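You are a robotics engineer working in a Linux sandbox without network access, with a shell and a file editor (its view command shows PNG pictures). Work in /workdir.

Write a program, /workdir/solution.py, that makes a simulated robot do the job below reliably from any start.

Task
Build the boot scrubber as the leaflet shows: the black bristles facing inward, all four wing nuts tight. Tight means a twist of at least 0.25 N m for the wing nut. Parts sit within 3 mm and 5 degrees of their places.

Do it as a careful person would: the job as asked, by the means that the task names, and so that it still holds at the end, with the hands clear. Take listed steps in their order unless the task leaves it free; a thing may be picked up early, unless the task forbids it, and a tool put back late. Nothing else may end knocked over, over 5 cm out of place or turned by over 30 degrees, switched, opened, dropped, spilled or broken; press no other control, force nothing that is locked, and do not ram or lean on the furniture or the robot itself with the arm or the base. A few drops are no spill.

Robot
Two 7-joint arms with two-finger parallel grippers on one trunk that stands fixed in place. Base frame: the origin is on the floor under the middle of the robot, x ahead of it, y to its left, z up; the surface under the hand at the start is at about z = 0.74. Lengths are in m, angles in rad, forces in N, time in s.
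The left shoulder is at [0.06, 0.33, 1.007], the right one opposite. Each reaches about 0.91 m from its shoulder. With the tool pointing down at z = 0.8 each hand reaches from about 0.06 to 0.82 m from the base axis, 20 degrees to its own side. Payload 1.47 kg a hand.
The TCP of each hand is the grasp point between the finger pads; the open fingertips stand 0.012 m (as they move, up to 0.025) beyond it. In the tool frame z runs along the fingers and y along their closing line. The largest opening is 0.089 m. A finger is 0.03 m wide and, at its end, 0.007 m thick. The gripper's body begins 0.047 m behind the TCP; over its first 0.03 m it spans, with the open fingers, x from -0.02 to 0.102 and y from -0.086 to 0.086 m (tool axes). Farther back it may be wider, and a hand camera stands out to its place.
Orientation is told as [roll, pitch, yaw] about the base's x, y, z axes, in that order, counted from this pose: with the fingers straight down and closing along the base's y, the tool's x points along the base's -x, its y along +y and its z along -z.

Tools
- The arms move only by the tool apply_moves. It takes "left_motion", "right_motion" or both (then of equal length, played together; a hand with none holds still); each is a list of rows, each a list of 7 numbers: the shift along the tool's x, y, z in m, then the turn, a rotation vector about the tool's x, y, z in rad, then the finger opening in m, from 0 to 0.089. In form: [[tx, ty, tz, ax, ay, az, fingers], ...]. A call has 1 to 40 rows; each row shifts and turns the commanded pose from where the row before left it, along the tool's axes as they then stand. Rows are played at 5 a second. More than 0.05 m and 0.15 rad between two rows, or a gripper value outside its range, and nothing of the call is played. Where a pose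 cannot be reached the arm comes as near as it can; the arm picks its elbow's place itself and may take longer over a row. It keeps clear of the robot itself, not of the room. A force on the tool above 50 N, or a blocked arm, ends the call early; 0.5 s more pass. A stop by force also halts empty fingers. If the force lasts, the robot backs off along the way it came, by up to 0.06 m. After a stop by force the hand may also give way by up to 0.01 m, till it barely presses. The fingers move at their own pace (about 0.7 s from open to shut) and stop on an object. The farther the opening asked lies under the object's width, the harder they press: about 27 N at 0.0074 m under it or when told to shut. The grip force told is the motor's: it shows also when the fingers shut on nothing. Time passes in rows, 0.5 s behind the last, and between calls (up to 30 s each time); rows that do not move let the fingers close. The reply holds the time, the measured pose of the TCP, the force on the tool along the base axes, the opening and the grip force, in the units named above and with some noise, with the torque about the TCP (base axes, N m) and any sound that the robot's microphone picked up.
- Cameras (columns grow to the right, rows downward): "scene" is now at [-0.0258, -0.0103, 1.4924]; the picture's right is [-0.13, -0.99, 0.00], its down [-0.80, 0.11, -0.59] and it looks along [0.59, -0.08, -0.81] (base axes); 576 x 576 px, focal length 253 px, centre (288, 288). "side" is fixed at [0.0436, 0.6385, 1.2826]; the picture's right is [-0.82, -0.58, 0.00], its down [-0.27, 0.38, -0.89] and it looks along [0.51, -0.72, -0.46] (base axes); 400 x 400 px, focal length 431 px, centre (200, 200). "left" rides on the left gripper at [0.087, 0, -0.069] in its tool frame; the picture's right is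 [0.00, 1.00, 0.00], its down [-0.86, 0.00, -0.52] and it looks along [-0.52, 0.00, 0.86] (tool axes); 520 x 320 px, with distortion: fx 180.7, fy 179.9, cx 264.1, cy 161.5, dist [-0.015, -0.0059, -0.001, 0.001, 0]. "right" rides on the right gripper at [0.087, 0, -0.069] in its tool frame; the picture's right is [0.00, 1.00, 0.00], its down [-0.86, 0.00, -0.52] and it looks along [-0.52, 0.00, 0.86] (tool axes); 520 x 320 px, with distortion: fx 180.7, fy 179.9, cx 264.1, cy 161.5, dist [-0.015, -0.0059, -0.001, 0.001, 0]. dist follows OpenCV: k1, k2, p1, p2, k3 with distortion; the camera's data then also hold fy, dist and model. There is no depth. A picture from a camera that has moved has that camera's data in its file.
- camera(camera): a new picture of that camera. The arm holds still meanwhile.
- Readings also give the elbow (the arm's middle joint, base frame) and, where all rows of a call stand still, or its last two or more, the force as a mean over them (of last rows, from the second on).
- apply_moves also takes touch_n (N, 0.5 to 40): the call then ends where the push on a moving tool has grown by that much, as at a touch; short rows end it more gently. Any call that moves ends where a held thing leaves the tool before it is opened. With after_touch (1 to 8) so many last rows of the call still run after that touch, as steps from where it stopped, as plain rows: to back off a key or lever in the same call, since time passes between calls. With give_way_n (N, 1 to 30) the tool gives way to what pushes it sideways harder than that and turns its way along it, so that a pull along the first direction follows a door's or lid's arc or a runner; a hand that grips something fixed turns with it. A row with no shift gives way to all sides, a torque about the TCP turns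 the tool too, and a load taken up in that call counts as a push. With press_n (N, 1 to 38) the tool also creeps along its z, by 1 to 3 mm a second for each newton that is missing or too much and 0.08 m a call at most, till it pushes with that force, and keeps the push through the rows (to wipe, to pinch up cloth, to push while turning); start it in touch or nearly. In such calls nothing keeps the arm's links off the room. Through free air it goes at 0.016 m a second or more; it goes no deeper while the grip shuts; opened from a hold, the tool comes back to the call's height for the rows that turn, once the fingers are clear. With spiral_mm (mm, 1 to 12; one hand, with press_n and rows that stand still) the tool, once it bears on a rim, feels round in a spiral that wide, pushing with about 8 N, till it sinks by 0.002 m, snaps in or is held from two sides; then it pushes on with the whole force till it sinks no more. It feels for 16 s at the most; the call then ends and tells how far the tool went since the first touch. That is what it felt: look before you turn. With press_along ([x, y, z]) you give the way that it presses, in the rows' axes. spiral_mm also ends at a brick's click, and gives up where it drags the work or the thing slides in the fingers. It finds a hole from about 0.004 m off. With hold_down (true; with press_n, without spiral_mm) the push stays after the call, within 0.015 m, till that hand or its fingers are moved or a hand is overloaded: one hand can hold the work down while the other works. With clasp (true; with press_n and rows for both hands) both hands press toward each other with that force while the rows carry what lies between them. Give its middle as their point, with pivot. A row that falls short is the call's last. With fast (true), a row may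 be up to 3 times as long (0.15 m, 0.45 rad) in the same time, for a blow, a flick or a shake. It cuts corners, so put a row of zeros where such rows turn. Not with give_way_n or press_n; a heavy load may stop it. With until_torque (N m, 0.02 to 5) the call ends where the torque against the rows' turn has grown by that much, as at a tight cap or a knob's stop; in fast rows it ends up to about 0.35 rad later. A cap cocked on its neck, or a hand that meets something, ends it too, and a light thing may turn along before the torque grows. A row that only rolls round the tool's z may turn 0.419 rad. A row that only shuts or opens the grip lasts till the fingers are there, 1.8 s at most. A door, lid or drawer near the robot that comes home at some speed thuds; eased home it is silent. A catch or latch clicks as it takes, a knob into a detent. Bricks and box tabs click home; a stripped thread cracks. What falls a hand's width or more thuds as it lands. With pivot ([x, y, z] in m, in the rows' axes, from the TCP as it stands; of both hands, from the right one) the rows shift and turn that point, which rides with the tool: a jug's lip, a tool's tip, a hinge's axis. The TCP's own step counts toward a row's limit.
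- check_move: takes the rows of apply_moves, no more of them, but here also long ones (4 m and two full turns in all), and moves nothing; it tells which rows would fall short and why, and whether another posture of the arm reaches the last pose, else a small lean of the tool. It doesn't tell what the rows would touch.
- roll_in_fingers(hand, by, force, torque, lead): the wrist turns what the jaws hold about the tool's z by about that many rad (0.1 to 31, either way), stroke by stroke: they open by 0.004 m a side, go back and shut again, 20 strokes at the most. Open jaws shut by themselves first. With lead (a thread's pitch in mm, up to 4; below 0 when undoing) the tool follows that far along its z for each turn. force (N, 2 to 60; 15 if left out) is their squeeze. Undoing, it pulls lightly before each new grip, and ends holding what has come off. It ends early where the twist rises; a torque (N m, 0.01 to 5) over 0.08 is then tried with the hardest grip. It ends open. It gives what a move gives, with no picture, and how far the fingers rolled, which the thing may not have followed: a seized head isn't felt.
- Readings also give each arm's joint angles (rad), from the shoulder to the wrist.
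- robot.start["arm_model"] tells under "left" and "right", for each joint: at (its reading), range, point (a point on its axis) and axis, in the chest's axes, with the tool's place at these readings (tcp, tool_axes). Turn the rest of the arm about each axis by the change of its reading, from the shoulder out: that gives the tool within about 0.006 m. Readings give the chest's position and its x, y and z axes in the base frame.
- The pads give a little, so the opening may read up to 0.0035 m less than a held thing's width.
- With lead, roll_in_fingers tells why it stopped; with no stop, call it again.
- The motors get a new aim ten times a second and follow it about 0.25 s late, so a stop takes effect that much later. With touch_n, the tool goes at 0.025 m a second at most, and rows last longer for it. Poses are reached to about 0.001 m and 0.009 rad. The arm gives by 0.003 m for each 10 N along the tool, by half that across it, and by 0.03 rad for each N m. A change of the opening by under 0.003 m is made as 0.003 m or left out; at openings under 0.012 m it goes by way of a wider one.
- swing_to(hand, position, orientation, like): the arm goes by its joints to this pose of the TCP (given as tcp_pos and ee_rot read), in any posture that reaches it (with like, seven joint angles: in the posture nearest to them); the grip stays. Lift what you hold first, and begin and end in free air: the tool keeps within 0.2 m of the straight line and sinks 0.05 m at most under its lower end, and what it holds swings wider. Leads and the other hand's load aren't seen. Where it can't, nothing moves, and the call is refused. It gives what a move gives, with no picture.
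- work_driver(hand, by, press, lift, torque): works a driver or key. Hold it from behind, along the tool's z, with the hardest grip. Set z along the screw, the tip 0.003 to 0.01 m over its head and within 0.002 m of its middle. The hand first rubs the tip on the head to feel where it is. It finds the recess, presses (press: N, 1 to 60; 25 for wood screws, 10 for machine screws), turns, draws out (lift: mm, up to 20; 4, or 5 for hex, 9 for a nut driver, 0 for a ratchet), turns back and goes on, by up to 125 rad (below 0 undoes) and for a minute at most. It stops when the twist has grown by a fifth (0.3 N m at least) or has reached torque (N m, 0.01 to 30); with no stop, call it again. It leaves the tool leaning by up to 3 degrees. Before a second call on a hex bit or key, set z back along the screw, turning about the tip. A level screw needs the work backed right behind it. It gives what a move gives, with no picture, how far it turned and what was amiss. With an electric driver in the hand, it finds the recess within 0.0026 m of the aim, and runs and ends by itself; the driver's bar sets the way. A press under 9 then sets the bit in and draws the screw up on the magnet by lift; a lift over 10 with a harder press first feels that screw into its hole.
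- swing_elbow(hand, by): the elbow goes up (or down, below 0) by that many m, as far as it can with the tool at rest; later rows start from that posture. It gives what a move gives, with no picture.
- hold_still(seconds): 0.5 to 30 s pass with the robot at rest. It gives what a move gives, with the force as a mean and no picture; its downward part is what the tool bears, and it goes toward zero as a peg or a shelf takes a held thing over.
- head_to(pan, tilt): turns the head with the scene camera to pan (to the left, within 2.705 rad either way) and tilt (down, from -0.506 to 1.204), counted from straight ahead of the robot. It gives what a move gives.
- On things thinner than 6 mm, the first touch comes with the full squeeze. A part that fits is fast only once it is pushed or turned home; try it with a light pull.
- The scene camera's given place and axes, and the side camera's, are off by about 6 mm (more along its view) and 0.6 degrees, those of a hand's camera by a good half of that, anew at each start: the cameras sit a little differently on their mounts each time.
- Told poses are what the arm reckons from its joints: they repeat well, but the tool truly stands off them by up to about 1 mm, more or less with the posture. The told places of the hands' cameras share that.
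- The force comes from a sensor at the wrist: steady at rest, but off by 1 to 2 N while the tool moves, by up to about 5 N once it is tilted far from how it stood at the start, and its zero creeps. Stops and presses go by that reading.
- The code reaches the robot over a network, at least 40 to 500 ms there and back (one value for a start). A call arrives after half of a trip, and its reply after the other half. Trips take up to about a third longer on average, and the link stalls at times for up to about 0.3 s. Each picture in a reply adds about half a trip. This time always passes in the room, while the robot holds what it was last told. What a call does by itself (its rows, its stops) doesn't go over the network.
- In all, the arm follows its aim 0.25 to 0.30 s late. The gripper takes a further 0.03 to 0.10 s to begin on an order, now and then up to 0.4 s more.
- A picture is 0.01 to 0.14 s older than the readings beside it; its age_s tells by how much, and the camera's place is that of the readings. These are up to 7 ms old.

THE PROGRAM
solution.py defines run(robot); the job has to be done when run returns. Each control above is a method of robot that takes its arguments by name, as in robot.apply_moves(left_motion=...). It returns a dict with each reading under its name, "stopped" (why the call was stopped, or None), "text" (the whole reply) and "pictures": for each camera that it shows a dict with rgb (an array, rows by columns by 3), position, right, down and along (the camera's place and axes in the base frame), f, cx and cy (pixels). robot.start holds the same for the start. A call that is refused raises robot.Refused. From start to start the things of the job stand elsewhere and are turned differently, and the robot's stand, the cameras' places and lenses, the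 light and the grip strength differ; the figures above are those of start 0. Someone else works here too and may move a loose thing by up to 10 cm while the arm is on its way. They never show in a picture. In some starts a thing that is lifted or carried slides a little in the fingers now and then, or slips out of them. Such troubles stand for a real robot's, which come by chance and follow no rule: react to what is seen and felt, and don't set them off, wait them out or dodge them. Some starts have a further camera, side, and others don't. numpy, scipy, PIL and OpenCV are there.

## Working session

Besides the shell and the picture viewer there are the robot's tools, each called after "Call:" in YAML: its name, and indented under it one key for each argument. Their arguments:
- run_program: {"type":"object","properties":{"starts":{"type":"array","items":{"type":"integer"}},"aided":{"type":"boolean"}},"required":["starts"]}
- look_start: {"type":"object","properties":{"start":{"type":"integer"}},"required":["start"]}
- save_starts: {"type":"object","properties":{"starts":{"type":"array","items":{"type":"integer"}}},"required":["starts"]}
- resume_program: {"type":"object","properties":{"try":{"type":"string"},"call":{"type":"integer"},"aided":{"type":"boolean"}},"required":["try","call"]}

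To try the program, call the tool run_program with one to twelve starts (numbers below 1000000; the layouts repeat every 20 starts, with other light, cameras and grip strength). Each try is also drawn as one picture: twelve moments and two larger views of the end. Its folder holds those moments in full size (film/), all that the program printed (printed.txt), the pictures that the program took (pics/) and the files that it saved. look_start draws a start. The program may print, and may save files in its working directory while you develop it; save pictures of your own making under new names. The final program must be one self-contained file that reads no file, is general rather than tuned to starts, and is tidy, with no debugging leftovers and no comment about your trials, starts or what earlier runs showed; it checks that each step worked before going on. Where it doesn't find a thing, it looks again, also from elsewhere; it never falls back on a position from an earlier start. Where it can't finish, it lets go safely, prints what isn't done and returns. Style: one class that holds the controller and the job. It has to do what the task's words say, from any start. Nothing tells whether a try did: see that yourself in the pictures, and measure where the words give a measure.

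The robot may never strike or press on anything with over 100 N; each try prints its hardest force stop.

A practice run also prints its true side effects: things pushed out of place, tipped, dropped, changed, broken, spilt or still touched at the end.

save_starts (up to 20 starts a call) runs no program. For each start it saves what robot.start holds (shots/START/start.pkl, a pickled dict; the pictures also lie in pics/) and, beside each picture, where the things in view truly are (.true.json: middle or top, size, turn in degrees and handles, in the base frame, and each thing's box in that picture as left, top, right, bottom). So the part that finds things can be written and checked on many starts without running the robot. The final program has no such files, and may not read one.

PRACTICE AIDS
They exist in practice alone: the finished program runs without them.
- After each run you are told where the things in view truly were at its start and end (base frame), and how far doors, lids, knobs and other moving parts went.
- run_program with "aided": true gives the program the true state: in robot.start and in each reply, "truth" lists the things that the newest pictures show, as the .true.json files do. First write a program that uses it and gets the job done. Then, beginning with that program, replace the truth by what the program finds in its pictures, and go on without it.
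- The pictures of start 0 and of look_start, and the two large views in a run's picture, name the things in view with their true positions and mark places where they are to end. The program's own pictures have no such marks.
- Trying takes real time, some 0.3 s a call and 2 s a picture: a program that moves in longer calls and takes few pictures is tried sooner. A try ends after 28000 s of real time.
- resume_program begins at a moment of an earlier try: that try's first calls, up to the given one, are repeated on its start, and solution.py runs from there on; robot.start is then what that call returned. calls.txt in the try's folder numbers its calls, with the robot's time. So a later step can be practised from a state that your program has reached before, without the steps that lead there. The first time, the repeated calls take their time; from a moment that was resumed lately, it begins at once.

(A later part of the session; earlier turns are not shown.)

```bash
cd /workdir; cut -c1-260 runs/010_start0/log.txt | head -120; ls -la runs/010_start0 runs/010_start2
```

```text
   4 p  1     12   spot = None [leaflet<0.7124 0.0474 0.7400 y-79.2 t0.0>] cpu0.2
   4 p  1     12   spot = None [frame<0.4711 -0.0322 0.7370 y85.4 t0.0>] cpu0.8
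  14 p  6     38   measure_frame = True frame<0.4813 -0.0407 0.7370 y88.8 t0.0>[ 0.0004 -0.0008 -0.001  -0.0036 -0.0051 -0.0025] cpu1.2 sup [0.41, 0.87] 2
  26 p 11     74   measure_frame = True frame<0.4810 -0.0407 0.7370 y88.8 t0.0>[ 0.0029 -0.0019  0.0103  0.0009 -0.0059  0.011 ] cpu0.5 sup [0.89] 1
  30 p 12     86   spot = None [leaflet<0.7204 0.0441 0.7400 y-79.1 t0.0>] cpu0.1 sup [0.96] 1
  30 p 12     86   spot = None [side brush<0.6994 -0.3737 0.7400 y148.0 t0.0>] cpu0.4
  30 p 12     86   spot = None [peg board<0.3982 -0.3065 0.7400 y-89.5 t0.0>] cpu0.2
  30 p 12     86   spot = None [rest<0.3902 0.2152 0.7400 y78.3 t0.0>] cpu0.1
  30 p 12     86   spot = None [wing nut<0.6627 -0.0066 0.7401 y-66.0 t0.0>] cpu0.3
  30 p 12     86  survey = None frame<0.4810 -0.0407 0.7370 y88.8 t0.0> leaflet<0.7204 0.0441 0.7400 y-79.1 t0.0> sole brush<0.5518 -0.2460 0.7400 y-172.7 t0.0> sole brush<0.5614 0.1843 0.7400 y3.1 t0.0> side brush<0.5702 0.3080 0.7400 y-166.5 t0.0> side brush
  30 p 12     86  > mount sole brush
  30 p 12     86   plan_mounting = plan(right c0.6 seat0 ax1 off0 w0.050 op0.074 gc0.0 <0.5518 -0.2460 0.7656 y7.3 t180.0> tw3.2 -> <0.5120 -0.0414 0.7746 y88.8 t180.0> tw2.2)  sole brush<0.5518 -0.2460 0.7400 y-172.7 t0.0> cpu0.1
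  30 p 12     86   plan_mounting = plan(left c0.8 seat0 ax1 off0 w0.050 op0.074 gc0.0 <0.5614 0.1843 0.7656 y3.1 t180.0> tw3.5 -> <0.5120 -0.0414 0.7746 y-91.2 t180.0> tw2.2)  sole brush<0.5614 0.1843 0.7400 y3.1 t0.0> cpu0.1
  34 p 14     98    recognise = <0.5521 -0.2469 0.7359 y-172.2 t0.0>  cpu0.4 sup [0.97, 0.97] 2
  34 p 14     98   inspect = True  sole brush<0.5521 -0.2469 0.7359 y-172.2 t0.0> ERR[ 0.1  0.1 -4.2] tt0 cpu0.4
  35 p 14     98   plan_mounting = plan(right c0.6 seat0 ax1 off0 w0.050 op0.074 gc0.0 <0.5521 -0.2469 0.7614 y7.8 t180.0> tw3.2 -> <0.5120 -0.0414 0.7746 y88.8 t180.0> tw2.2)  sole brush<0.5521 -0.2469 0.7359 y-172.2 t0.0> cpu0.1
  35 p 14     98   > pick sole brush<0.5521 -0.2469 0.7359 y-172.2 t0.0> plan(right c0.6 seat0 ax1 off0 w0.050 op0.074 gc0.0 <0.5521 -0.2469 0.7614 y7.8 t180.0> tw3.2 -> <0.5120 -0.0414 0.7746 y88.8 t180.0> tw2.2)
  37 p 15    102    track = True  sole brush<0.5518 -0.2474 0.7360 y-171.9 t0.1> ERR[-0.2 -0.4 -4. ] tt0 cpu0.0 sup [1.0] 1
  38 p 15    104      play 2 {'touch_n': 6} z0.8013 w0.0738 F [-0.1, -0.1, 0.0] T [0.01, -0.01, 0.0] tw3.17
  42 p 15    110      play 8 {'touch_n': 6} z0.7616 w0.0738 F [0.0, 0.1, 0.2] T [-0.01, 0.0, 0.0] tw3.16
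  48 p 16    118    measure_hold = True  sole brush<0.5526 -0.2477 0.7516 y-172.2 t2.2> hold<-0.0010 0.0005 -0.0302 y-0.3 t2.4> ERR[-0.1  0.1 -7.4] tt0 cpu0.5 sup [0.65, 0.63, 0.56, 0.7, 0.73, 0.56, 0.47, 0.39] 36
  48 p 16    118   pick = True  sole brush<0.5526 -0.2477 0.7516 y-172.2 t2.2> hold<-0.0010 0.0005 -0.0302 y-0.3 t2.4> cpu0.6
  48 p 16    118   > insert sole brush<0.5526 -0.2477 0.7516 y-172.2 t2.2> plan(right c0.6 seat0 ax1 off0 w0.050 op0.074 gc0.0 <0.5521 -0.2469 0.7614 y7.8 t180.0> tw3.2 -> <0.5120 -0.0414 0.7746 y88.8 t180.0> tw2.2)
  49 p 16    125    carry_to = True  sole brush<0.5122 -0.0408 0.7804 y-91.2 t0.0> hold<-0.0010 0.0005 -0.0302 y-0.3 t2.4> cpu0.1
  50 p 17    125    measure_hold = True  sole brush<0.5119 -0.0413 0.7837 y-91.1 t2.0> hold<-0.0004 0.0001 -0.0269 y-0.2 t0.5> ERR[-0.2  0.5 -4.3] tt2 cpu0.5 sup [0.75, 0.78, 0.75, 0.75, 0.74, 0.75, 0.61, 0.43] 36
  50 p 17    125    track_frame = True frame<0.4810 -0.0406 0.7370 y88.8 t0.0> cpu0.0 sup [0.81] 1
  54 p 17    132      play 8 {'touch_n': 7} z0.7750 w0.0500 F [-0.4, 0.4, 1.2] T [-0.2, -0.08, 0.1] tw2.16
  55 p 18    132    measure_hold = True  sole brush<0.5124 -0.0414 0.7478 y-91.6 t0.7> hold<-0.0004 0.0005 -0.0272 y-0.2 t0.7> ERR[ 0.6  0.5 -4.3] tt0 cpu0.4 sup [0.8, 0.78, 0.8, 0.8, 0.8, 0.8, 0.5, 0.39] 36
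  55 p 18    132    track_frame = True frame<0.4808 -0.0406 0.7370 y88.8 t0.0> cpu0.0 sup [0.75] 1
  55 p 18    132   insert = True  sole brush<0.5124 -0.0414 0.7478 y-91.6 t0.7> hold<-0.0004 0.0005 -0.0272 y-0.2 t0.7> cpu1.1
  59 p 19    139   is_seated = True  sole brush<0.5122 -0.0416 0.7490 y-91.7 t0.4> ERR[ 0.4  0.5 -3. ] tt0 cpu0.0 sup [0.93] 1
  59 p 19    139  mount = None  cpu2.5
  59 p 19    139  > mount sole brush
  59 p 19    139   plan_mounting = plan(left c2.4 seat1 ax1 off0 w0.050 op0.074 gc0.0 <0.5614 0.1843 0.7656 y3.1 t180.0> tw3.5 -> <0.4498 -0.0400 0.7746 y-91.2 t180.0> tw2.3)  sole brush<0.5614 0.1843 0.7400 y3.1 t0.0> cpu0.6
  64 p 21    155    recognise = <0.5656 0.1861 0.7364 y-174.6 t0.0>  cpu0.3 sup [0.93, 0.71] 2
  64 p 21    155   inspect = True  sole brush<0.5656 0.1861 0.7364 y-174.6 t0.0> ERR[ 0.6  0.1 -3.6] tt0 cpu0.4
  65 p 21    155   plan_mounting = plan(left c2.4 seat1 ax1 off0 w0.050 op0.074 gc0.0 <0.5656 0.1861 0.7620 y5.4 t180.0> tw3.5 -> <0.4498 -0.0400 0.7746 y-91.2 t180.0> tw2.3)  sole brush<0.5656 0.1861 0.7364 y-174.6 t0.0> cpu0.6
  65 p 21    155   > pick sole brush<0.5656 0.1861 0.7364 y-174.6 t0.0> plan(left c2.4 seat1 ax1 off0 w0.050 op0.074 gc0.0 <0.5656 0.1861 0.7620 y5.4 t180.0> tw3.5 -> <0.4498 -0.0400 0.7746 y-91.2 t180.0> tw2.3)
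  67 p 22    160    track = True  sole brush<0.5655 0.1861 0.7366 y-174.7 t0.1> ERR[ 0.5  0.1 -3.5] tt0 cpu0.0 sup [0.88] 1
  68 p 22    162      play 2 {'touch_n': 6} z0.8016 w0.0738 F [0.2, 0.0, 0.0] T [0.0, 0.03, 0.01] tw3.51
  72 p 22    169      play 8 {'touch_n': 6} z0.7622 w0.0738 F [0.0, -0.6, 0.2] T [0.09, 0.0, 0.0] tw3.51
  78 p 23    176    measure_hold = True  sole brush<0.5653 0.1855 0.7531 y-174.8 t1.1> hold<0.0014 0.0000 -0.0285 y-0.0 t0.7> ERR[-0.2 -0.5 -5.9] tt0 cpu0.0 sup [0.88] 1
  78 p 23    176   pick = True  sole brush<0.5653 0.1855 0.7531 y-174.8 t1.1> hold<0.0014 0.0000 -0.0285 y-0.0 t0.7> cpu0.1
  78 p 23    176   > insert sole brush<0.5653 0.1855 0.7531 y-174.8 t1.1> plan(left c2.4 seat1 ax1 off0 w0.050 op0.074 gc0.0 <0.5656 0.1861 0.7620 y5.4 t180.0> tw3.5 -> <0.4498 -0.0400 0.7746 y-91.2 t180.0> tw2.3)
  79 p 23    183    carry_to = True  sole brush<0.4500 -0.0399 0.7812 y88.8 t0.1> hold<0.0014 0.0000 -0.0285 y-0.0 t0.7> cpu0.1
  80 p 24    183    measure_hold = True  sole brush<0.4501 -0.0393 0.7824 y88.8 t1.0> hold<0.0020 -0.0001 -0.0273 y-0.0 t0.3> ERR[ 0.1  0.3 -4.6] tt1 cpu0.0 sup [0.94] 1
  80 p 24    183    track_frame = True frame<0.4812 -0.0409 0.7370 y88.9 t0.0> cpu0.0 sup [0.74] 1
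  84 p 24    189    STOP stopped in row 7 (left hand): the force on the tool changed by as much as was asked; the commanded pose now lies on the row's line, as far along as th {'touch_n': 7}
  84 p 24    189      play 8 {'touch_n': 7} z0.7850 w0.0500 F [-0.2, 0.0, -0.9] T [0.01, -0.01, 0.01] tw2.31
  85 p 25    189    measure_hold = True  sole brush<0.4499 -0.0412 0.7576 y88.9 t0.4> hold<0.0017 -0.0001 -0.0274 y-0.0 t0.2> ERR[-0.2 -0.1 -4.4] tt0 cpu0.0 sup [0.96] 1
  85 p 25    189    track_frame = True frame<0.4813 -0.0413 0.7370 y88.9 t0.0> cpu0.0 sup [0.77] 1
  86 p 25    192    STOP stopped in row 6 (left hand): the force on the tool changed by as much as was asked; the commanded pose now lies on the row's line, as far along as th {'touch_n': 14}
  86 p 25    192      play 6 {'touch_n': 14} z0.7845 w0.0500 F [-0.1, 0.4, 0.4] T [0.01, 0.01, 0.03] tw2.32
  87 p 26    192    measure_hold = True  sole brush<0.4502 -0.0408 0.7572 y89.0 t0.9> hold<0.0018 -0.0001 -0.0273 y-0.0 t0.3> ERR[-0.2  0.2 -4.8] tt1 cpu0.0 sup [0.94] 1
  87 p 26    192    track_frame = True frame<0.4814 -0.0411 0.7370 y88.9 t0.0> cpu0.0 sup [0.77] 1
  88 p 26    194    STOP stopped in row 5 (left hand): the force on the tool changed by as much as was asked; the commanded pose now lies on the row's line, as far along as th {'touch_n': 14}
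  88 p 26    194      play 5 {'touch_n': 14} z0.7844 w0.0500 F [-0.1, 0.2, 0.5] T [0.02, -0.03, 0.0] tw2.32
  89 p 27    194    measure_hold = True  sole brush<0.4502 -0.0411 0.7576 y89.1 t1.3> hold<0.0017 0.0001 -0.0268 y0.0 t0.5> ERR[-0.3 -0.  -3.4] tt1 cpu0.0 sup [0.98] 1
  89 p 27    194    track_frame = True frame<0.4812 -0.0412 0.7370 y88.9 t0.0> cpu0.0 sup [0.8] 1
  90 p 27    196    STOP stopped in row 5 (left hand): the force on the tool changed by as much as was asked; the commanded pose now lies on the row's line, as far along as th {'touch_n': 14}
  90 p 27    196      play 6 {'touch_n': 14} z0.7847 w0.0500 F [0.3, -0.3, 0.5] T [0.02, -0.06, 0.0] tw2.32
  91 p 28    196    measure_hold = True  sole brush<0.4503 -0.0413 0.7579 y89.1 t0.9> hold<0.0016 -0.0001 -0.0268 y0.0 t0.5> ERR[-0.  -0.2 -4.2] tt1 cpu0.0 sup [1.0] 1
  91 p 28    196    track_frame = True frame<0.4815 -0.0413 0.7370 y88.9 t0.0> cpu0.0 sup [0.78] 1
  92 p 28    198    STOP stopped in row 5 (left hand): the force on the tool changed by as much as was asked; the commanded pose now lies on the row's line, as far along as th {'touch_n': 14}
  92 p 28    198      play 6 {'touch_n': 14} z0.7852 w0.0500 F [0.0, -0.7, 1.6] T [-0.02, -0.08, -0.02] tw2.31
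  93 p 29    198    measure_hold = True  sole brush<0.4499 -0.0408 0.7578 y88.8 t0.3> hold<0.0019 0.0000 -0.0274 y-0.1 t0.6> ERR[-0.1  0.3 -4.3] tt0 cpu0.0 sup [0.94] 1
  93 p 29    198    track_frame = True frame<0.4812 -0.0411 0.7370 y88.9 t0.0> cpu0.0 sup [0.74] 1
  94 p 29    200    STOP stopped in row 5 (left hand): the force on the tool changed by as much as was asked; the commanded pose now lies on the row's line, as far along as th {'touch_n': 14}
  94 p 29    200      play 6 {'touch_n': 14} z0.7853 w0.0500 F [0.2, -0.1, 1.1] T [0.04, -0.06, -0.02] tw2.31
  95 p 30    200    measure_hold = True  sole brush<0.4494 -0.0402 0.7579 y88.8 t0.1> hold<0.0022 0.0001 -0.0274 y-0.1 t0.8> ERR[-0.7  0.8 -4.1] tt1 cpu0.0 sup [0.96] 1
  95 p 30    200    track_frame = True frame<0.4811 -0.0408 0.7370 y88.9 t0.0> cpu0.0 sup [0.78] 1
  96 p 30    202    STOP stopped in row 5 (left hand): the force on the tool changed by as much as was asked; the commanded pose now lies on the row's line, as far along as th {'touch_n': 14}
  96 p 30    202      play 6 {'touch_n': 14} z0.7855 w0.0500 F [0.8, -0.3, 1.0] T [-0.02, -0.08, -0.06] tw2.31
  97 p 31    202    measure_hold = True  sole brush<0.4495 -0.0404 0.7578 y88.9 t0.2> hold<0.0018 -0.0000 -0.0277 y0.0 t0.9> ERR[-0.5 -0.3 -4.2] tt1 cpu0.0 sup [1.0] 1
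  97 p 31    202    track_frame = True frame<0.4813 -0.0413 0.7370 y88.9 t0.0> cpu0.0 sup [0.75] 1
  98 p 31    205    STOP stopped in row 5 (left hand): the force on the tool changed by as much as was asked; the commanded pose now lies on the row's line, as far along as th {'touch_n': 14}
  98 p 31    205      play 6 {'touch_n': 14} z0.7855 w0.0500 F [-0.2, 0.5, 1.0] T [-0.01, -0.06, 0.0] tw2.32
  99 p 32    205    measure_hold = True  sole brush<0.4500 -0.0407 0.7580 y89.2 t0.3> hold<0.0017 -0.0004 -0.0275 y-0.1 t0.9> ERR[ 0.   0.2 -4.1] tt1 cpu0.0 sup [0.96] 1
  99 p 32    205    track_frame = True frame<0.4815 -0.0410 0.7370 y88.9 t0.0> cpu0.0 sup [0.72] 1
 100 p 32    207    STOP stopped in row 5 (left hand): the force on the tool changed by as much as was asked; the commanded pose now lies on the row's line, as far along as th {'touch_n': 14}
 100 p 32    207      play 6 {'touch_n': 14} z0.7856 w0.0500 F [0.0, 0.1, 1.1] T [-0.01, -0.05, 0.01] tw2.31
 101 p 33    207    measure_hold = True  sole brush<0.4497 -0.0408 0.7582 y88.9 t0.1> hold<0.0015 -0.0002 -0.0274 y-0.1 t1.0> ERR[-0.3  0.2 -4.8] tt1 cpu0.0 sup [0.96] 1
 101 p 33    207    track_frame = True frame<0.4813 -0.0413 0.7370 y88.9 t0.0> cpu0.0 sup [0.77] 1
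 102 p 33    209    STOP stopped in row 5 (left hand): the force on the tool changed by as much as was asked; the commanded pose now lies on the row's line, as far along as th {'touch_n': 14}
 102 p 33    209      play 6 {'touch_n': 14} z0.7857 w0.0500 F [0.5, 0.1, 1.0] T [-0.07, -0.01, -0.04] tw2.31
 102 p 33    209   insert = False  sole brush<0.4497 -0.0408 0.7582 y88.9 t0.1> hold<0.0015 -0.0002 -0.0274 y-0.1 t1.0> cpu0.7
 104 p 33    212   plan_mounting = plan(right c4.6 seat1 ax1 off0 w0.050 op0.062 gc2.7 <0.4445 -0.0407 0.7943 y-91.1 t169.6> tw5.4 -> <0.4503 -0.0407 0.7796 y-91.1 t180.0> tw5.4)  sole brush<0.4497 -0.0408 0.7582 y88.9 t0.1> cpu1.6
 109 p 35    230    recognise = <0.4495 -0.0398 0.7487 y88.9 t0.0>  cpu0.4 sup [0.94, 0.95] 2
 109 p 35    230   inspect = True  sole brush<0.4495 -0.0398 0.7487 y88.9 t0.0> ERR[-0.5  0.2 -3.3] tt0 cpu0.5
 112 p 35    230   plan_mounting = plan(right c5.7 seat1 ax1 off0 w0.050 op0.062 gc2.7 <0.4443 -0.0397 0.7848 y-91.1 t169.7> tw5.4 -> <0.4503 -0.0407 0.7796 y-91.1 t180.0> tw5.4)  sole brush<0.4495 -0.0398 0.7487 y88.9 t0.0> cpu1.8
 112 p 35    230   > pick sole brush<0.4495 -0.0398 0.7487 y88.9 t0.0> plan(right c5.7 seat1 ax1 off0 w0.050 op0.062 gc2.7 <0.4443 -0.0397 0.7848 y-91.1 t169.7> tw5.4 -> <0.4503 -0.0407 0.7796 y-91.1 t180.0> tw5.4)
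 114 p 36    243    track = True  sole brush<0.4498 -0.0401 0.7486 y89.3 t0.1> ERR[-0.2 -0.2 -3.4] tt0 cpu0.0 sup [0.89] 1
 115 p 36    245      play 2 {'touch_n': 6} z0.8197 w0.0623 F [0.1, 0.0, 0.2] T [-0.02, 0.02, 0.01] tw5.44
 119 p 36    251      play 7 {'touch_n': 6} z0.7848 w0.0619 F [-2.3, 0.3, 0.9] T [-0.04, -0.03, 0.01] tw5.43
 125 p 37    258    measure_hold = True  sole brush<0.4502 -0.0395 0.7703 y89.5 t9.8> hold<0.0004 0.0004 -0.0336 y0.3 t0.6> ERR[-1.4  0.2 -1. ] tt3 cpu0.0 sup [0.97] 1
 125 p 37    258   pick = True  sole brush<0.4502 -0.0395 0.7703 y89.5 t9.8> hold<0.0004 0.0004 -0.0336 y0.3 t0.6> cpu0.1
 125 p 37    258   > insert sole brush<0.4502 -0.0395 0.7703 y89.5 t9.8> plan(right c5.7 seat1 ax1 off0 w0.050 op0.062 gc2.7 <0.4443 -0.0397 0.7848 y-91.1 t169.7> tw5.4 -> <0.4503 -0.0407 0.7796 y-91.1 t180.0> tw5.4)
 126 p 37    261    carry_to = True  sole brush<0.4503 -0.0413 0.7817 y88.9 t0.2> hold<0.0004 0.0004 -0.0336 y0.3 t0.6> cpu0.0
 127 p 38    261    measure_hold = True  sole brush<0.4493 -0.0415 0.7795 y88.8 t0.3> hold<0.0002 0.0014 -0.0358 y0.3 t0.9> ERR[-2.6 -0.5 -3.6] tt7 cpu0.0 sup [0.85] 1
 127 p 38    261    track_frame = True frame<0.4807 -0.0412 0.7370 y88.9 t0.0> cpu0.0 sup [0.82] 1
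 131 p 38    267    STOP stopped in row 7 (right hand): the force on the tool changed by as much as was asked; the commanded pose now lies on the row's line, as far along as t {'touch_n': 7}
 131 p 38    267      play 8 {'touch_n': 7} z0.7895 w0.0504 F [0.0, 0.1, -1.1] T [-0.04, -0.03, 0.02] tw5.38
 132 p 39    267    measure_hold = True  sole brush<0.4494 -0.0397 0.7535 y89.2 t0.7> hold<0.0003 0.0012 -0.0360 y0.4 t1.1> ERR[-1.6  0.1 -3.6] tt6 cpu0.0 sup [0.85] 1
 132 p 39    267    track_frame = True frame<0.4811 -0.0411 0.7370 y88.9 t0.0> cpu0.0 sup [0.8] 1
 133 p 39    269      play 4 {'touch_n': 14} z0.7860 w0.0504 F [-3.8, -0.4, 4.6] T [0.06, -0.08, 0.12] tw5.39
 134 p 40    269    measure_hold = True  sole brush<0.4495 -0.0403 0.7495 y89.2 t0.5> hold<0.0004 0.0011 -0.0365 y0.5 t1.4> ERR[-1.6 -0.4 -4.5] tt4 cpu0.0 sup [0.9] 1
 134 p 40    269    track_frame = True frame<0.4812 -0.0412 0.7370 y88.9 t0.0> cpu0.0 sup [0.8] 1
 134 p 40    269   insert = True  sole brush<0.4495 -0.0403 0.7495 y89.2 t0.5> hold<0.0004 0.0011 -0.0365 y0.5 t1.4> cpu0.2
 138 p 41    275   is_seated = True  sole brush<0.4498 -0.0407 0.7473 y89.0 t1.6> ERR[-0.1 -0.1 -4.8] tt0 cpu0.0 sup [0.91] 1
 138 p 41    275  mount = None  cpu6.7
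 138 p 41    275  > mount mud bar
 138 p 41    275   plan_mounting = plan(left c1.3 seat0 ax1 off0 w0.006 op0.032 gc0.0 <0.3902 0.2152 0.7856 y78.3 t180.0> tw4.8 -> <0.4791 -0.1512 0.7906 y-1.1 t180.0> tw4.0)  mud bar<0.3902 0.2152 0.7440 y78.3 t0.0> cpu0.2
 144 p 43    295    recognise = <0.3923 0.2150 0.7400 y-100.7 t0.0>  cpu0.5 sup [0.92, 0.92] 2
 144 p 43    295   inspect = True  mud bar<0.3923 0.2150 0.7400 y-100.7 t0.0> ERR[ 0.3  1.  -3.5] tt0 cpu0.5
 146 p 43    295   plan_mounting = plan(left c2.0 seat0 ax1 off0 w0.006 op0.032 gc0.7 <0.3923 0.2150 0.7906 y79.3 t180.0> tw4.9 -> <0.4791 -0.1512 0.7996 y-1.1 t180.0> tw4.0)  mud bar<0.3923 0.2150 0.7400 y-100.7 t0.0> cpu0.4
 146 p 43    295   > pick mud bar<0.3923 0.2150 0.7400 y-100.7 t0.0> plan(left c2.0 seat0 ax1 off0 w0.006 op0.032 gc0.7 <0.3923 0.2150 0.7906 y79.3 t180.0> tw4.9 -> <0.4791 -0.1512 0.7996 y-1.1 t180.0> tw4.0)
 148 p 44    304    track = True  mud bar<0.3923 0.2142 0.7398 y-101.2 t0.1> ERR[ 0.3  0.2 -3.7] tt0 cpu0.0 sup [0.79] 1
 149 p 44    306      play 2 {'touch_n': 6} z0.8156 w0.0325 F [0.2, -0.1, 0.1] T [-0.01, 0.04, 0.01] tw4.86
 153 p 44    312      play 6 {'touch_n': 6} z0.7905 w0.0325 F [0.4, -0.3, 0.0] T [0.03, 0.07, 0.01] tw4.85
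 159 p 45    318    measure_hold = True  mud bar<0.3923 0.2115 0.7545 y-101.2 t4.6> hold<0.0032 0.0000 -0.0554 y-0.1 t4.6> ERR[ 0.5 -0.7 -9. ] tt0 cpu0.1 sup [0.75, 0.67, 0.75, 0.71, 0.77, 0.68, 0.57, 0.78] 10
runs/010_start0:
total 1348
drwxr-xr-x  4 agent agent    4096 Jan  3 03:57 .
drwxr-xr-x 40 agent agent    4096 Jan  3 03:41 ..
-rw-r--r--  1 agent agent   12156 Jan  1  1970 calls.txt
drwxr-xr-x  2 agent agent    4096 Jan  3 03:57 film
-rw-r--r--  1 agent agent 1199815 Jan  1  1970 film.png
-rw-r--r--  1 agent agent   54439 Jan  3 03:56 log.txt
drwxr-xr-x  2 agent agent   12288 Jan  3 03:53 pics
-rw-r--r--  1 agent agent      36 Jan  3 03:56 printed.txt
-rw-r--r--  1 agent agent   76301 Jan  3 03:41 solution.py

runs/010_start2:
total 1272
drwxr-xr-x  4 agent agent    4096 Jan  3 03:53 .
drwxr-xr-x 40 agent agent    4096 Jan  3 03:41 ..
-rw-r--r--  1 agent agent    9442 Jan  1  1970 calls.txt
drwxr-xr-x  2 agent agent    4096 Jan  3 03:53 film
-rw-r--r--  1 agent agent 1124210 Jan  1  1970 film.png
-rw-r--r--  1 agent agent   50576 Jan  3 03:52 log.txt
drwxr-xr-x  2 agent agent   12288 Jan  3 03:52 pics
-rw-r--r--  1 agent agent      50 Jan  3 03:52 printed.txt
-rw-r--r--  1 agent agent   76301 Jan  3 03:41 solution.py
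```

```bash
cd /workdir; ls runs/010_start*/rec.pkl; ls -la runs/009_start1; ls runs/010_start0/pics | head -8; ls runs/010_start0/pics | wc -l; cat runs/010_start0/pics/$(ls runs/010_start0/pics | grep json | sed -n 8p); head -5 runs/010_start0/calls.txt; grep -n "tighten" runs/010_start0/log.txt | head; tail -75 runs/010_start0/log.txt | cut -c1-200
```

```text
total 17908
drwxr-xr-x  4 agent agent     4096 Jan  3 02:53 .
drwxr-xr-x 40 agent agent     4096 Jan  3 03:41 ..
-rw-r--r--  1 agent agent     1946 Jan  1  1970 calls.txt
drwxr-xr-x  2 agent agent     4096 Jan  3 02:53 film
-rw-r--r--  1 agent agent  1219537 Jan  1  1970 film.png
-rw-r--r--  1 agent agent    10306 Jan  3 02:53 log.txt
drwxr-xr-x  2 agent agent     4096 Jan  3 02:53 pics
-rw-r--r--  1 agent agent        0 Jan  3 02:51 printed.txt
-rw-r--r--  1 agent agent 17076772 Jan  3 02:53 shots.pkl
-rw-r--r--  1 agent agent     3495 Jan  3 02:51 solution.py
000_left.json
000_left.png
000_right.json
000_right.png
000_scene.json
000_scene.png
000_side.json
000_side.png
252
{"position": [0.5382, -0.0999, 0.981], "right": [-0.6312, -0.7756, -0.0015], "down": [-0.6654, 0.5406, 0.5147], "along": [-0.3983, 0.326, -0.8574], "f": 180.7, "cx": 264.1, "cy": 161.5, "fy": 179.9, "dist": [-0.015, -0.0059, -0.001, 0.001, 0], "model": "radial", "age_s": 0.096}1 5.1 s apply_moves
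2 10.3 s apply_moves
3 11.7 s head_to
4 11.9 s camera
5 19.0 s apply_moves
364: 436 p122    767   > tighten right wing nut<0.3753 -0.1063 0.8389 y119.0 t2.1>
379: 538 p122    939   tighten = False  wing nut<0.3753 -0.1063 0.8389 y119.0 t2.1> cpu0.3
 359 p101    635   plan_mounting = plan(right c0.2 seat1 ax1 off0 w0.056 op0.082 gc0.0 <0.3896 -0.0377 0.8505 y88.8 t179.8> tw2.3 -> <0.3892 -0.0385 0.8157 y88.7 t175.6> tw2.3)  side brush<0.3757 -0.0
 365 p103    656    recognise = <0.3754 -0.0392 0.8231 y-91.3 t4.4>  cpu0.4 sup [0.53, 0.95] 2
 365 p103    656   inspect = True  side brush<0.3754 -0.0392 0.8231 y-91.3 t4.4> ERR[ 0.6 -0.  -4.1] tt4 cpu0.5
 366 p103    656   plan_mounting = plan(right c0.2 seat1 ax1 off0 w0.056 op0.082 gc0.0 <0.3896 -0.0380 0.8495 y88.7 t179.5> tw2.3 -> <0.3892 -0.0385 0.8157 y88.7 t175.6> tw2.3)  side brush<0.3754 -0.0
 366 p103    656   > pick side brush<0.3754 -0.0392 0.8231 y-91.3 t4.4> plan(right c0.2 seat1 ax1 off0 w0.056 op0.082 gc0.0 <0.3896 -0.0380 0.8495 y88.7 t179.5> tw2.3 -> <0.3892 -0.0385 0.8157 y88.7 t
 368 p104    659    track = True  side brush<0.3738 -0.0397 0.8234 y-91.2 t5.1> ERR[-0.5 -0.4 -4.2] tt4 cpu0.0 sup [0.97] 1
 369 p104    661      play 2 {'touch_n': 6} z0.8895 w0.0815 F [-0.3, 0.0, 0.1] T [-0.02, -0.05, 0.0] tw2.31
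 373 p104    667      play 8 {'touch_n': 6} z0.8496 w0.0815 F [-0.1, -0.2, 0.0] T [0.01, -0.02, 0.0] tw2.30
 379 p105    674    measure_hold = True  side brush<0.3756 -0.0423 0.8287 y-90.4 t5.0> hold<0.0005 -0.0135 -0.0267 y0.3 t3.5> ERR[ 0.4  0.1 -2.9] tt5 cpu0.6 sup [0.78, 0.41, 0.61, 0.79, 0.46, 0.77, 0.
 379 p105    674   pick = True  side brush<0.3756 -0.0423 0.8287 y-90.4 t5.0> hold<0.0005 -0.0135 -0.0267 y0.3 t3.5> cpu0.7
 379 p105    674   > insert side brush<0.3756 -0.0423 0.8287 y-90.4 t5.0> plan(right c0.2 seat1 ax1 off0 w0.056 op0.082 gc0.0 <0.3896 -0.0380 0.8495 y88.7 t179.5> tw2.3 -> <0.3892 -0.0385 0.8157 y88.7
 380 p105    678    carry_to = True  side brush<0.3736 -0.0346 0.8720 y-91.7 t0.6> hold<0.0005 -0.0135 -0.0267 y0.3 t3.5> cpu0.0
 381 p106    678    measure_hold = True  side brush<0.3736 -0.0348 0.8686 y-91.9 t0.8> hold<0.0009 -0.0134 -0.0300 y0.1 t3.2> ERR[ 0.7 -0.5 -3.4] tt1 cpu0.0 sup [0.86] 1
 381 p106    678    track_frame = True frame<0.4786 -0.0415 0.7370 y89.4 t0.0> cpu0.0 sup [0.8] 1
 385 p106    684    STOP stopped in row 9 (right hand): the force on the tool changed by as much as was asked; the commanded pose now lies on the row's line, as far along as t {'touch_n': 7}
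 385 p106    684      play 17 {'touch_n': 7} z0.8538 w0.0560 F [-0.2, -0.5, 0.7] T [0.04, -0.07, -0.01] tw2.28
 386 p107    684    measure_hold = True  side brush<0.3740 -0.0417 0.8232 y-90.8 t4.0> hold<0.0012 -0.0136 -0.0306 y0.0 t7.3> ERR[-0.1  0.5 -3.8] tt4 cpu0.7 sup [0.8, 0.55, 0.81, 0.79, 0.45, 0.58, 0.6
 386 p107    684    track_frame = True frame<0.4790 -0.0416 0.7370 y89.5 t0.0> cpu0.0 sup [0.85] 1
 387 p107    688    STOP stopped in row 6 (right hand): the force on the tool changed by as much as was asked; the commanded pose now lies on the row's line, as far along as t {'touch_n': 14}
 387 p107    688      play 16 {'touch_n': 14} z0.8534 w0.0560 F [0.3, -0.1, -2.4] T [-0.09, -0.07, -0.05] tw2.28
 388 p108    688    measure_hold = True  side brush<0.3740 -0.0418 0.8223 y-90.8 t4.0> hold<0.0015 -0.0136 -0.0311 y-0.0 t7.8> ERR[-0.3  0.4 -4.5] tt4 cpu0.0 sup [0.84] 1
 388 p108    688    track_frame = True frame<0.4787 -0.0419 0.7370 y89.5 t0.0> cpu0.0 sup [0.83] 1
 389 p108    692      play 15 {'touch_n': 14} z0.8190 w0.0560 F [-0.6, -2.9, -0.8] T [-0.09, -0.06, 0.01] tw2.24
 390 p109    692    measure_hold = True  side brush<0.3740 -0.0398 0.7879 y-90.7 t1.1> hold<0.0014 -0.0133 -0.0315 y0.0 t6.8> ERR[-0.1  0.6 -5. ] tt1 cpu0.0 sup [0.83] 1
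 390 p109    692    track_frame = True frame<0.4790 -0.0416 0.7370 y89.4 t0.0> cpu0.0 sup [0.74] 1
 390 p109    692   insert = True  side brush<0.3740 -0.0398 0.7879 y-90.7 t1.1> hold<0.0014 -0.0133 -0.0315 y0.0 t6.8> cpu1.0
 394 p110    697   is_seated = True  side brush<0.3723 -0.0403 0.7876 y-90.4 t2.3> ERR[-1.   0.9 -4.9] tt0 cpu0.0 sup [0.98] 1
 394 p110    697  mount = None  cpu8.5
 394 p110    697  > mount wing nut
 394 p110    697   plan_mounting = plan(right c2.2 seat1 ax0 off0 w0.041 op0.055 gc0.9 <0.3452 -0.3410 0.7727 y-30.0 t168.5> tw3.7 -> <0.3699 -0.1056 0.8617 y-0.6 t168.6> tw3.9)  wing nut<0.3483 -0.34
 394 p110    697   plan_mounting = plan(right c0.3 seat1 ax0 off0 w0.041 op0.055 gc0.0 <0.3434 -0.2323 0.7677 y11.9 t180.0> tw3.3 -> <0.3735 -0.1056 0.8568 y29.4 t180.0> tw3.2)  wing nut<0.3434 -0.232
 394 p110    697   plan_mounting = plan(right c0.8 seat1 ax0 off0 w0.041 op0.055 gc0.0 <0.4078 -0.4994 0.7677 y-20.2 t180.0> tw3.0 -> <0.3735 -0.1056 0.8568 y29.4 t180.0> tw3.2)  wing nut<0.4078 -0.49
 394 p110    697   plan_mounting = plan(right c3.6 seat0 ax0 off0 w0.041 op0.055 gc1.6 <0.6611 -0.0131 0.7751 y24.0 t164.6> tw3.1 -> <0.5809 -0.1091 0.8586 y29.4 t168.6> tw3.0)  wing nut<0.6627 -0.006
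 398 p112    707    recognise = None  cpu1.2 sup [0.48, 0.46, 0.39, 0.33] 4
 402 p114    715    recognise = <0.3431 -0.2323 0.7374 y-80.0 t0.0>  cpu0.4 sup [0.82, 0.81] 2
 406 p116    723    recognise = <0.3427 -0.2326 0.7370 y100.1 t0.0>  cpu0.4 sup [0.78, 0.78] 2
 406 p116    723   inspect = True  wing nut<0.3427 -0.2326 0.7370 y100.1 t0.0> ERR[-0.3  0.4 -3.5] tt0 cpu2.1
 407 p116    723   plan_mounting = plan(right c0.3 seat1 ax0 off0 w0.041 op0.055 gc0.0 <0.3427 -0.2326 0.7647 y10.1 t180.0> tw3.3 -> <0.3735 -0.1056 0.8568 y29.4 t180.0> tw3.2)  wing nut<0.3427 -0.232
 407 p116    723   > pick wing nut<0.3427 -0.2326 0.7370 y100.1 t0.0> plan(right c0.3 seat1 ax0 off0 w0.041 op0.055 gc0.0 <0.3427 -0.2326 0.7647 y10.1 t180.0> tw3.3 -> <0.3735 -0.1056 0.8568 y29.4 t18
 409 p117    728    track = True  wing nut<0.3435 -0.2325 0.7373 y99.4 t0.0> ERR[ 0.5  0.5 -3.3] tt0 cpu0.0 sup [0.86] 1
 410 p117    730      play 2 {'touch_n': 6} z0.7853 w0.0553 F [-0.3, -0.2, 0.1] T [0.01, -0.05, 0.0] tw3.31
 414 p117    736      play 5 {'touch_n': 6} z0.7649 w0.0553 F [-0.3, -0.4, 0.1] T [0.04, -0.05, -0.01] tw3.31
 419 p118    742    measure_hold = True  wing nut<0.3447 -0.2328 0.7583 y99.8 t1.5> hold<-0.0009 0.0003 -0.0264 y-89.5 t1.4> ERR[ 1.9  0.2 -1.3] tt0 cpu0.7 sup [0.77, 0.76, 0.77, 0.76, 0.53, 0.76, 0.4
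 419 p118    742   pick = True  wing nut<0.3447 -0.2328 0.7583 y99.8 t1.5> hold<-0.0009 0.0003 -0.0264 y-89.5 t1.4> cpu0.8
 419 p118    742   > insert wing nut<0.3447 -0.2328 0.7583 y99.8 t1.5> plan(right c0.3 seat1 ax0 off0 w0.041 op0.055 gc0.0 <0.3427 -0.2326 0.7647 y10.1 t180.0> tw3.3 -> <0.3735 -0.1056 0.8568 y29.4 t1
 420 p118    746    carry_to = True  wing nut<0.3727 -0.1052 0.8571 y119.2 t0.3> hold<-0.0009 0.0003 -0.0264 y-89.5 t1.4> cpu0.1
 421 p119    746    measure_hold = True  wing nut<0.3703 -0.1070 0.8514 y121.7 t12.7> hold<0.0022 0.0006 -0.0321 y-87.0 t11.0> ERR[-2.8 -1.8 -7.4] tt2 cpu0.7 sup [0.75, 0.73, 0.76, 0.78, 0.43, 0.76, 0
 421 p119    746    track_frame = True frame<0.4797 -0.0420 0.7370 y89.7 t0.0> cpu0.0 sup [0.85] 1
 425 p119    753    STOP stopped in row 4 (right hand): the force on the tool changed by as much as was asked; the commanded pose now lies on the row's line, as far along as t {'touch_n': 4}
 425 p119    753      play 7 {'touch_n': 4} z0.8712 w0.0409 F [-0.6, -0.1, -0.2] T [0.02, -0.09, 0.0] tw3.26
 426 p120    753    measure_hold = True  wing nut<0.3776 -0.1045 0.8453 y118.7 t16.0> hold<0.0003 0.0006 -0.0264 y-87.7 t5.0> ERR[ 1.2  0.7 -2.6] tt15 cpu0.7 sup [0.74, 0.72, 0.72, 0.74, 0.36, 0.79, 0
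 426 p120    753    track_frame = True frame<0.4797 -0.0423 0.7370 y89.7 t0.0> cpu0.0 sup [0.79] 1
 431 p120    762    STOP stopped in row 5 (right hand): the force on the tool changed by as much as was asked; the commanded pose now lies on the row's line, as far along as t {'touch_n': 4}
 431 p120    762      play 7 {'touch_n': 4} z0.8645 w0.0409 F [2.1, -0.2, -1.9] T [0.03, -0.09, 0.04] tw3.27
 432 p121    762    measure_hold = True  wing nut<0.3758 -0.1059 0.8385 y119.5 t0.1> hold<-0.0004 0.0010 -0.0261 y-87.8 t5.3> ERR[ 1.8  0.2 -1. ] tt0 cpu0.0 sup [0.82] 1
 432 p121    762    track_frame = True frame<0.4799 -0.0420 0.7370 y89.8 t0.0> cpu0.0 sup [0.77] 1
 432 p121    762   insert = True  wing nut<0.3758 -0.1059 0.8385 y119.5 t0.1> hold<-0.0004 0.0010 -0.0261 y-87.8 t5.3> cpu1.6
 436 p122    767   is_seated = True  wing nut<0.3753 -0.1063 0.8389 y119.0 t2.1> ERR[ 1.3  0.  -0.6] tt0 cpu0.0 sup [0.8] 1
 436 p122    767   > tighten right wing nut<0.3753 -0.1063 0.8389 y119.0 t2.1>
 441 p122    775      play 6 {'touch_n': 5} z0.8680 w0.0567 F [-0.4, -0.2, 0.3] T [0.02, -0.06, -0.01] tw3.26
 446 p122    782      play 4 {'press_n': 4, 'until_torque': 0.4} z0.8677 w0.0409 F [-2.5, -3.2, 5.5] T [0.0, -0.05, 0.05] tw4.61
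 453 p122    794      play 9 {'press_n': 4, 'until_torque': 0.4} z0.8678 w0.0409 F [-3.1, -1.8, 5.8] T [-0.07, 0.09, 0.03] tw4.62
 460 p122    807      play 9 {'press_n': 4, 'until_torque': 0.4} z0.8670 w0.0409 F [-5.3, 1.1, 2.3] T [-0.04, 0.15, 0.04] tw4.61
 467 p122    818      play 9 {'press_n': 4, 'until_torque': 0.4} z0.8663 w0.0409 F [-5.3, 0.8, 3.9] T [0.15, -0.08, 0.03] tw4.62
 474 p122    830      play 9 {'press_n': 4, 'until_torque': 0.4} z0.8662 w0.0409 F [-3.4, 1.1, 2.8] T [-0.03, 0.15, 0.04] tw4.62
 481 p122    842      play 9 {'press_n': 4, 'until_torque': 0.4} z0.8659 w0.0409 F [-2.6, 1.4, 2.1] T [-0.06, 0.13, 0.04] tw4.62
 488 p122    854      play 9 {'press_n': 4, 'until_torque': 0.4} z0.8640 w0.0409 F [-7.2, -3.4, 7.0] T [0.03, -0.02, 0.03] tw4.62
 495 p122    866      play 9 {'press_n': 4, 'until_torque': 0.4} z0.8628 w0.0409 F [-4.2, -1.6, 3.5] T [-0.01, -0.02, 0.04] tw4.62
 502 p122    878      play 9 {'press_n': 4, 'until_torque': 0.4} z0.8628 w0.0409 F [-3.8, -1.8, 3.8] T [-0.01, -0.04, 0.03] tw4.62
 509 p122    891      play 9 {'press_n': 4, 'until_torque': 0.4} z0.8619 w0.0409 F [-5.1, 0.7, 3.5] T [0.04, 0.0, 0.03] tw4.62
 516 p122    903      play 9 {'press_n': 4, 'until_torque': 0.4} z0.8612 w0.0409 F [-1.2, -1.7, 3.0] T [-0.02, -0.05, 0.02] tw4.62
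 523 p122    914      play 9 {'press_n': 4, 'until_torque': 0.4} z0.8603 w0.0409 F [-5.2, 1.2, 3.2] T [-0.05, 0.14, 0.04] tw4.62
 530 p122    926      play 9 {'press_n': 4, 'until_torque': 0.4} z0.8582 w0.0175 F [-0.3, -2.5, 2.9] T [-0.05, -0.05, 0.13] tw4.62
 538 p122    939   tighten = False  wing nut<0.3753 -0.1063 0.8389 y119.0 t2.1> cpu0.3
 539 p122    943  END [('sole brush', 0), ('sole brush', 1), ('side brush', 1), ('side brush', 0), ('mud bar', 0), ('wing nut', 1)]ls: cannot access 'runs/010_start*/rec.pkl': No such file or directory
```

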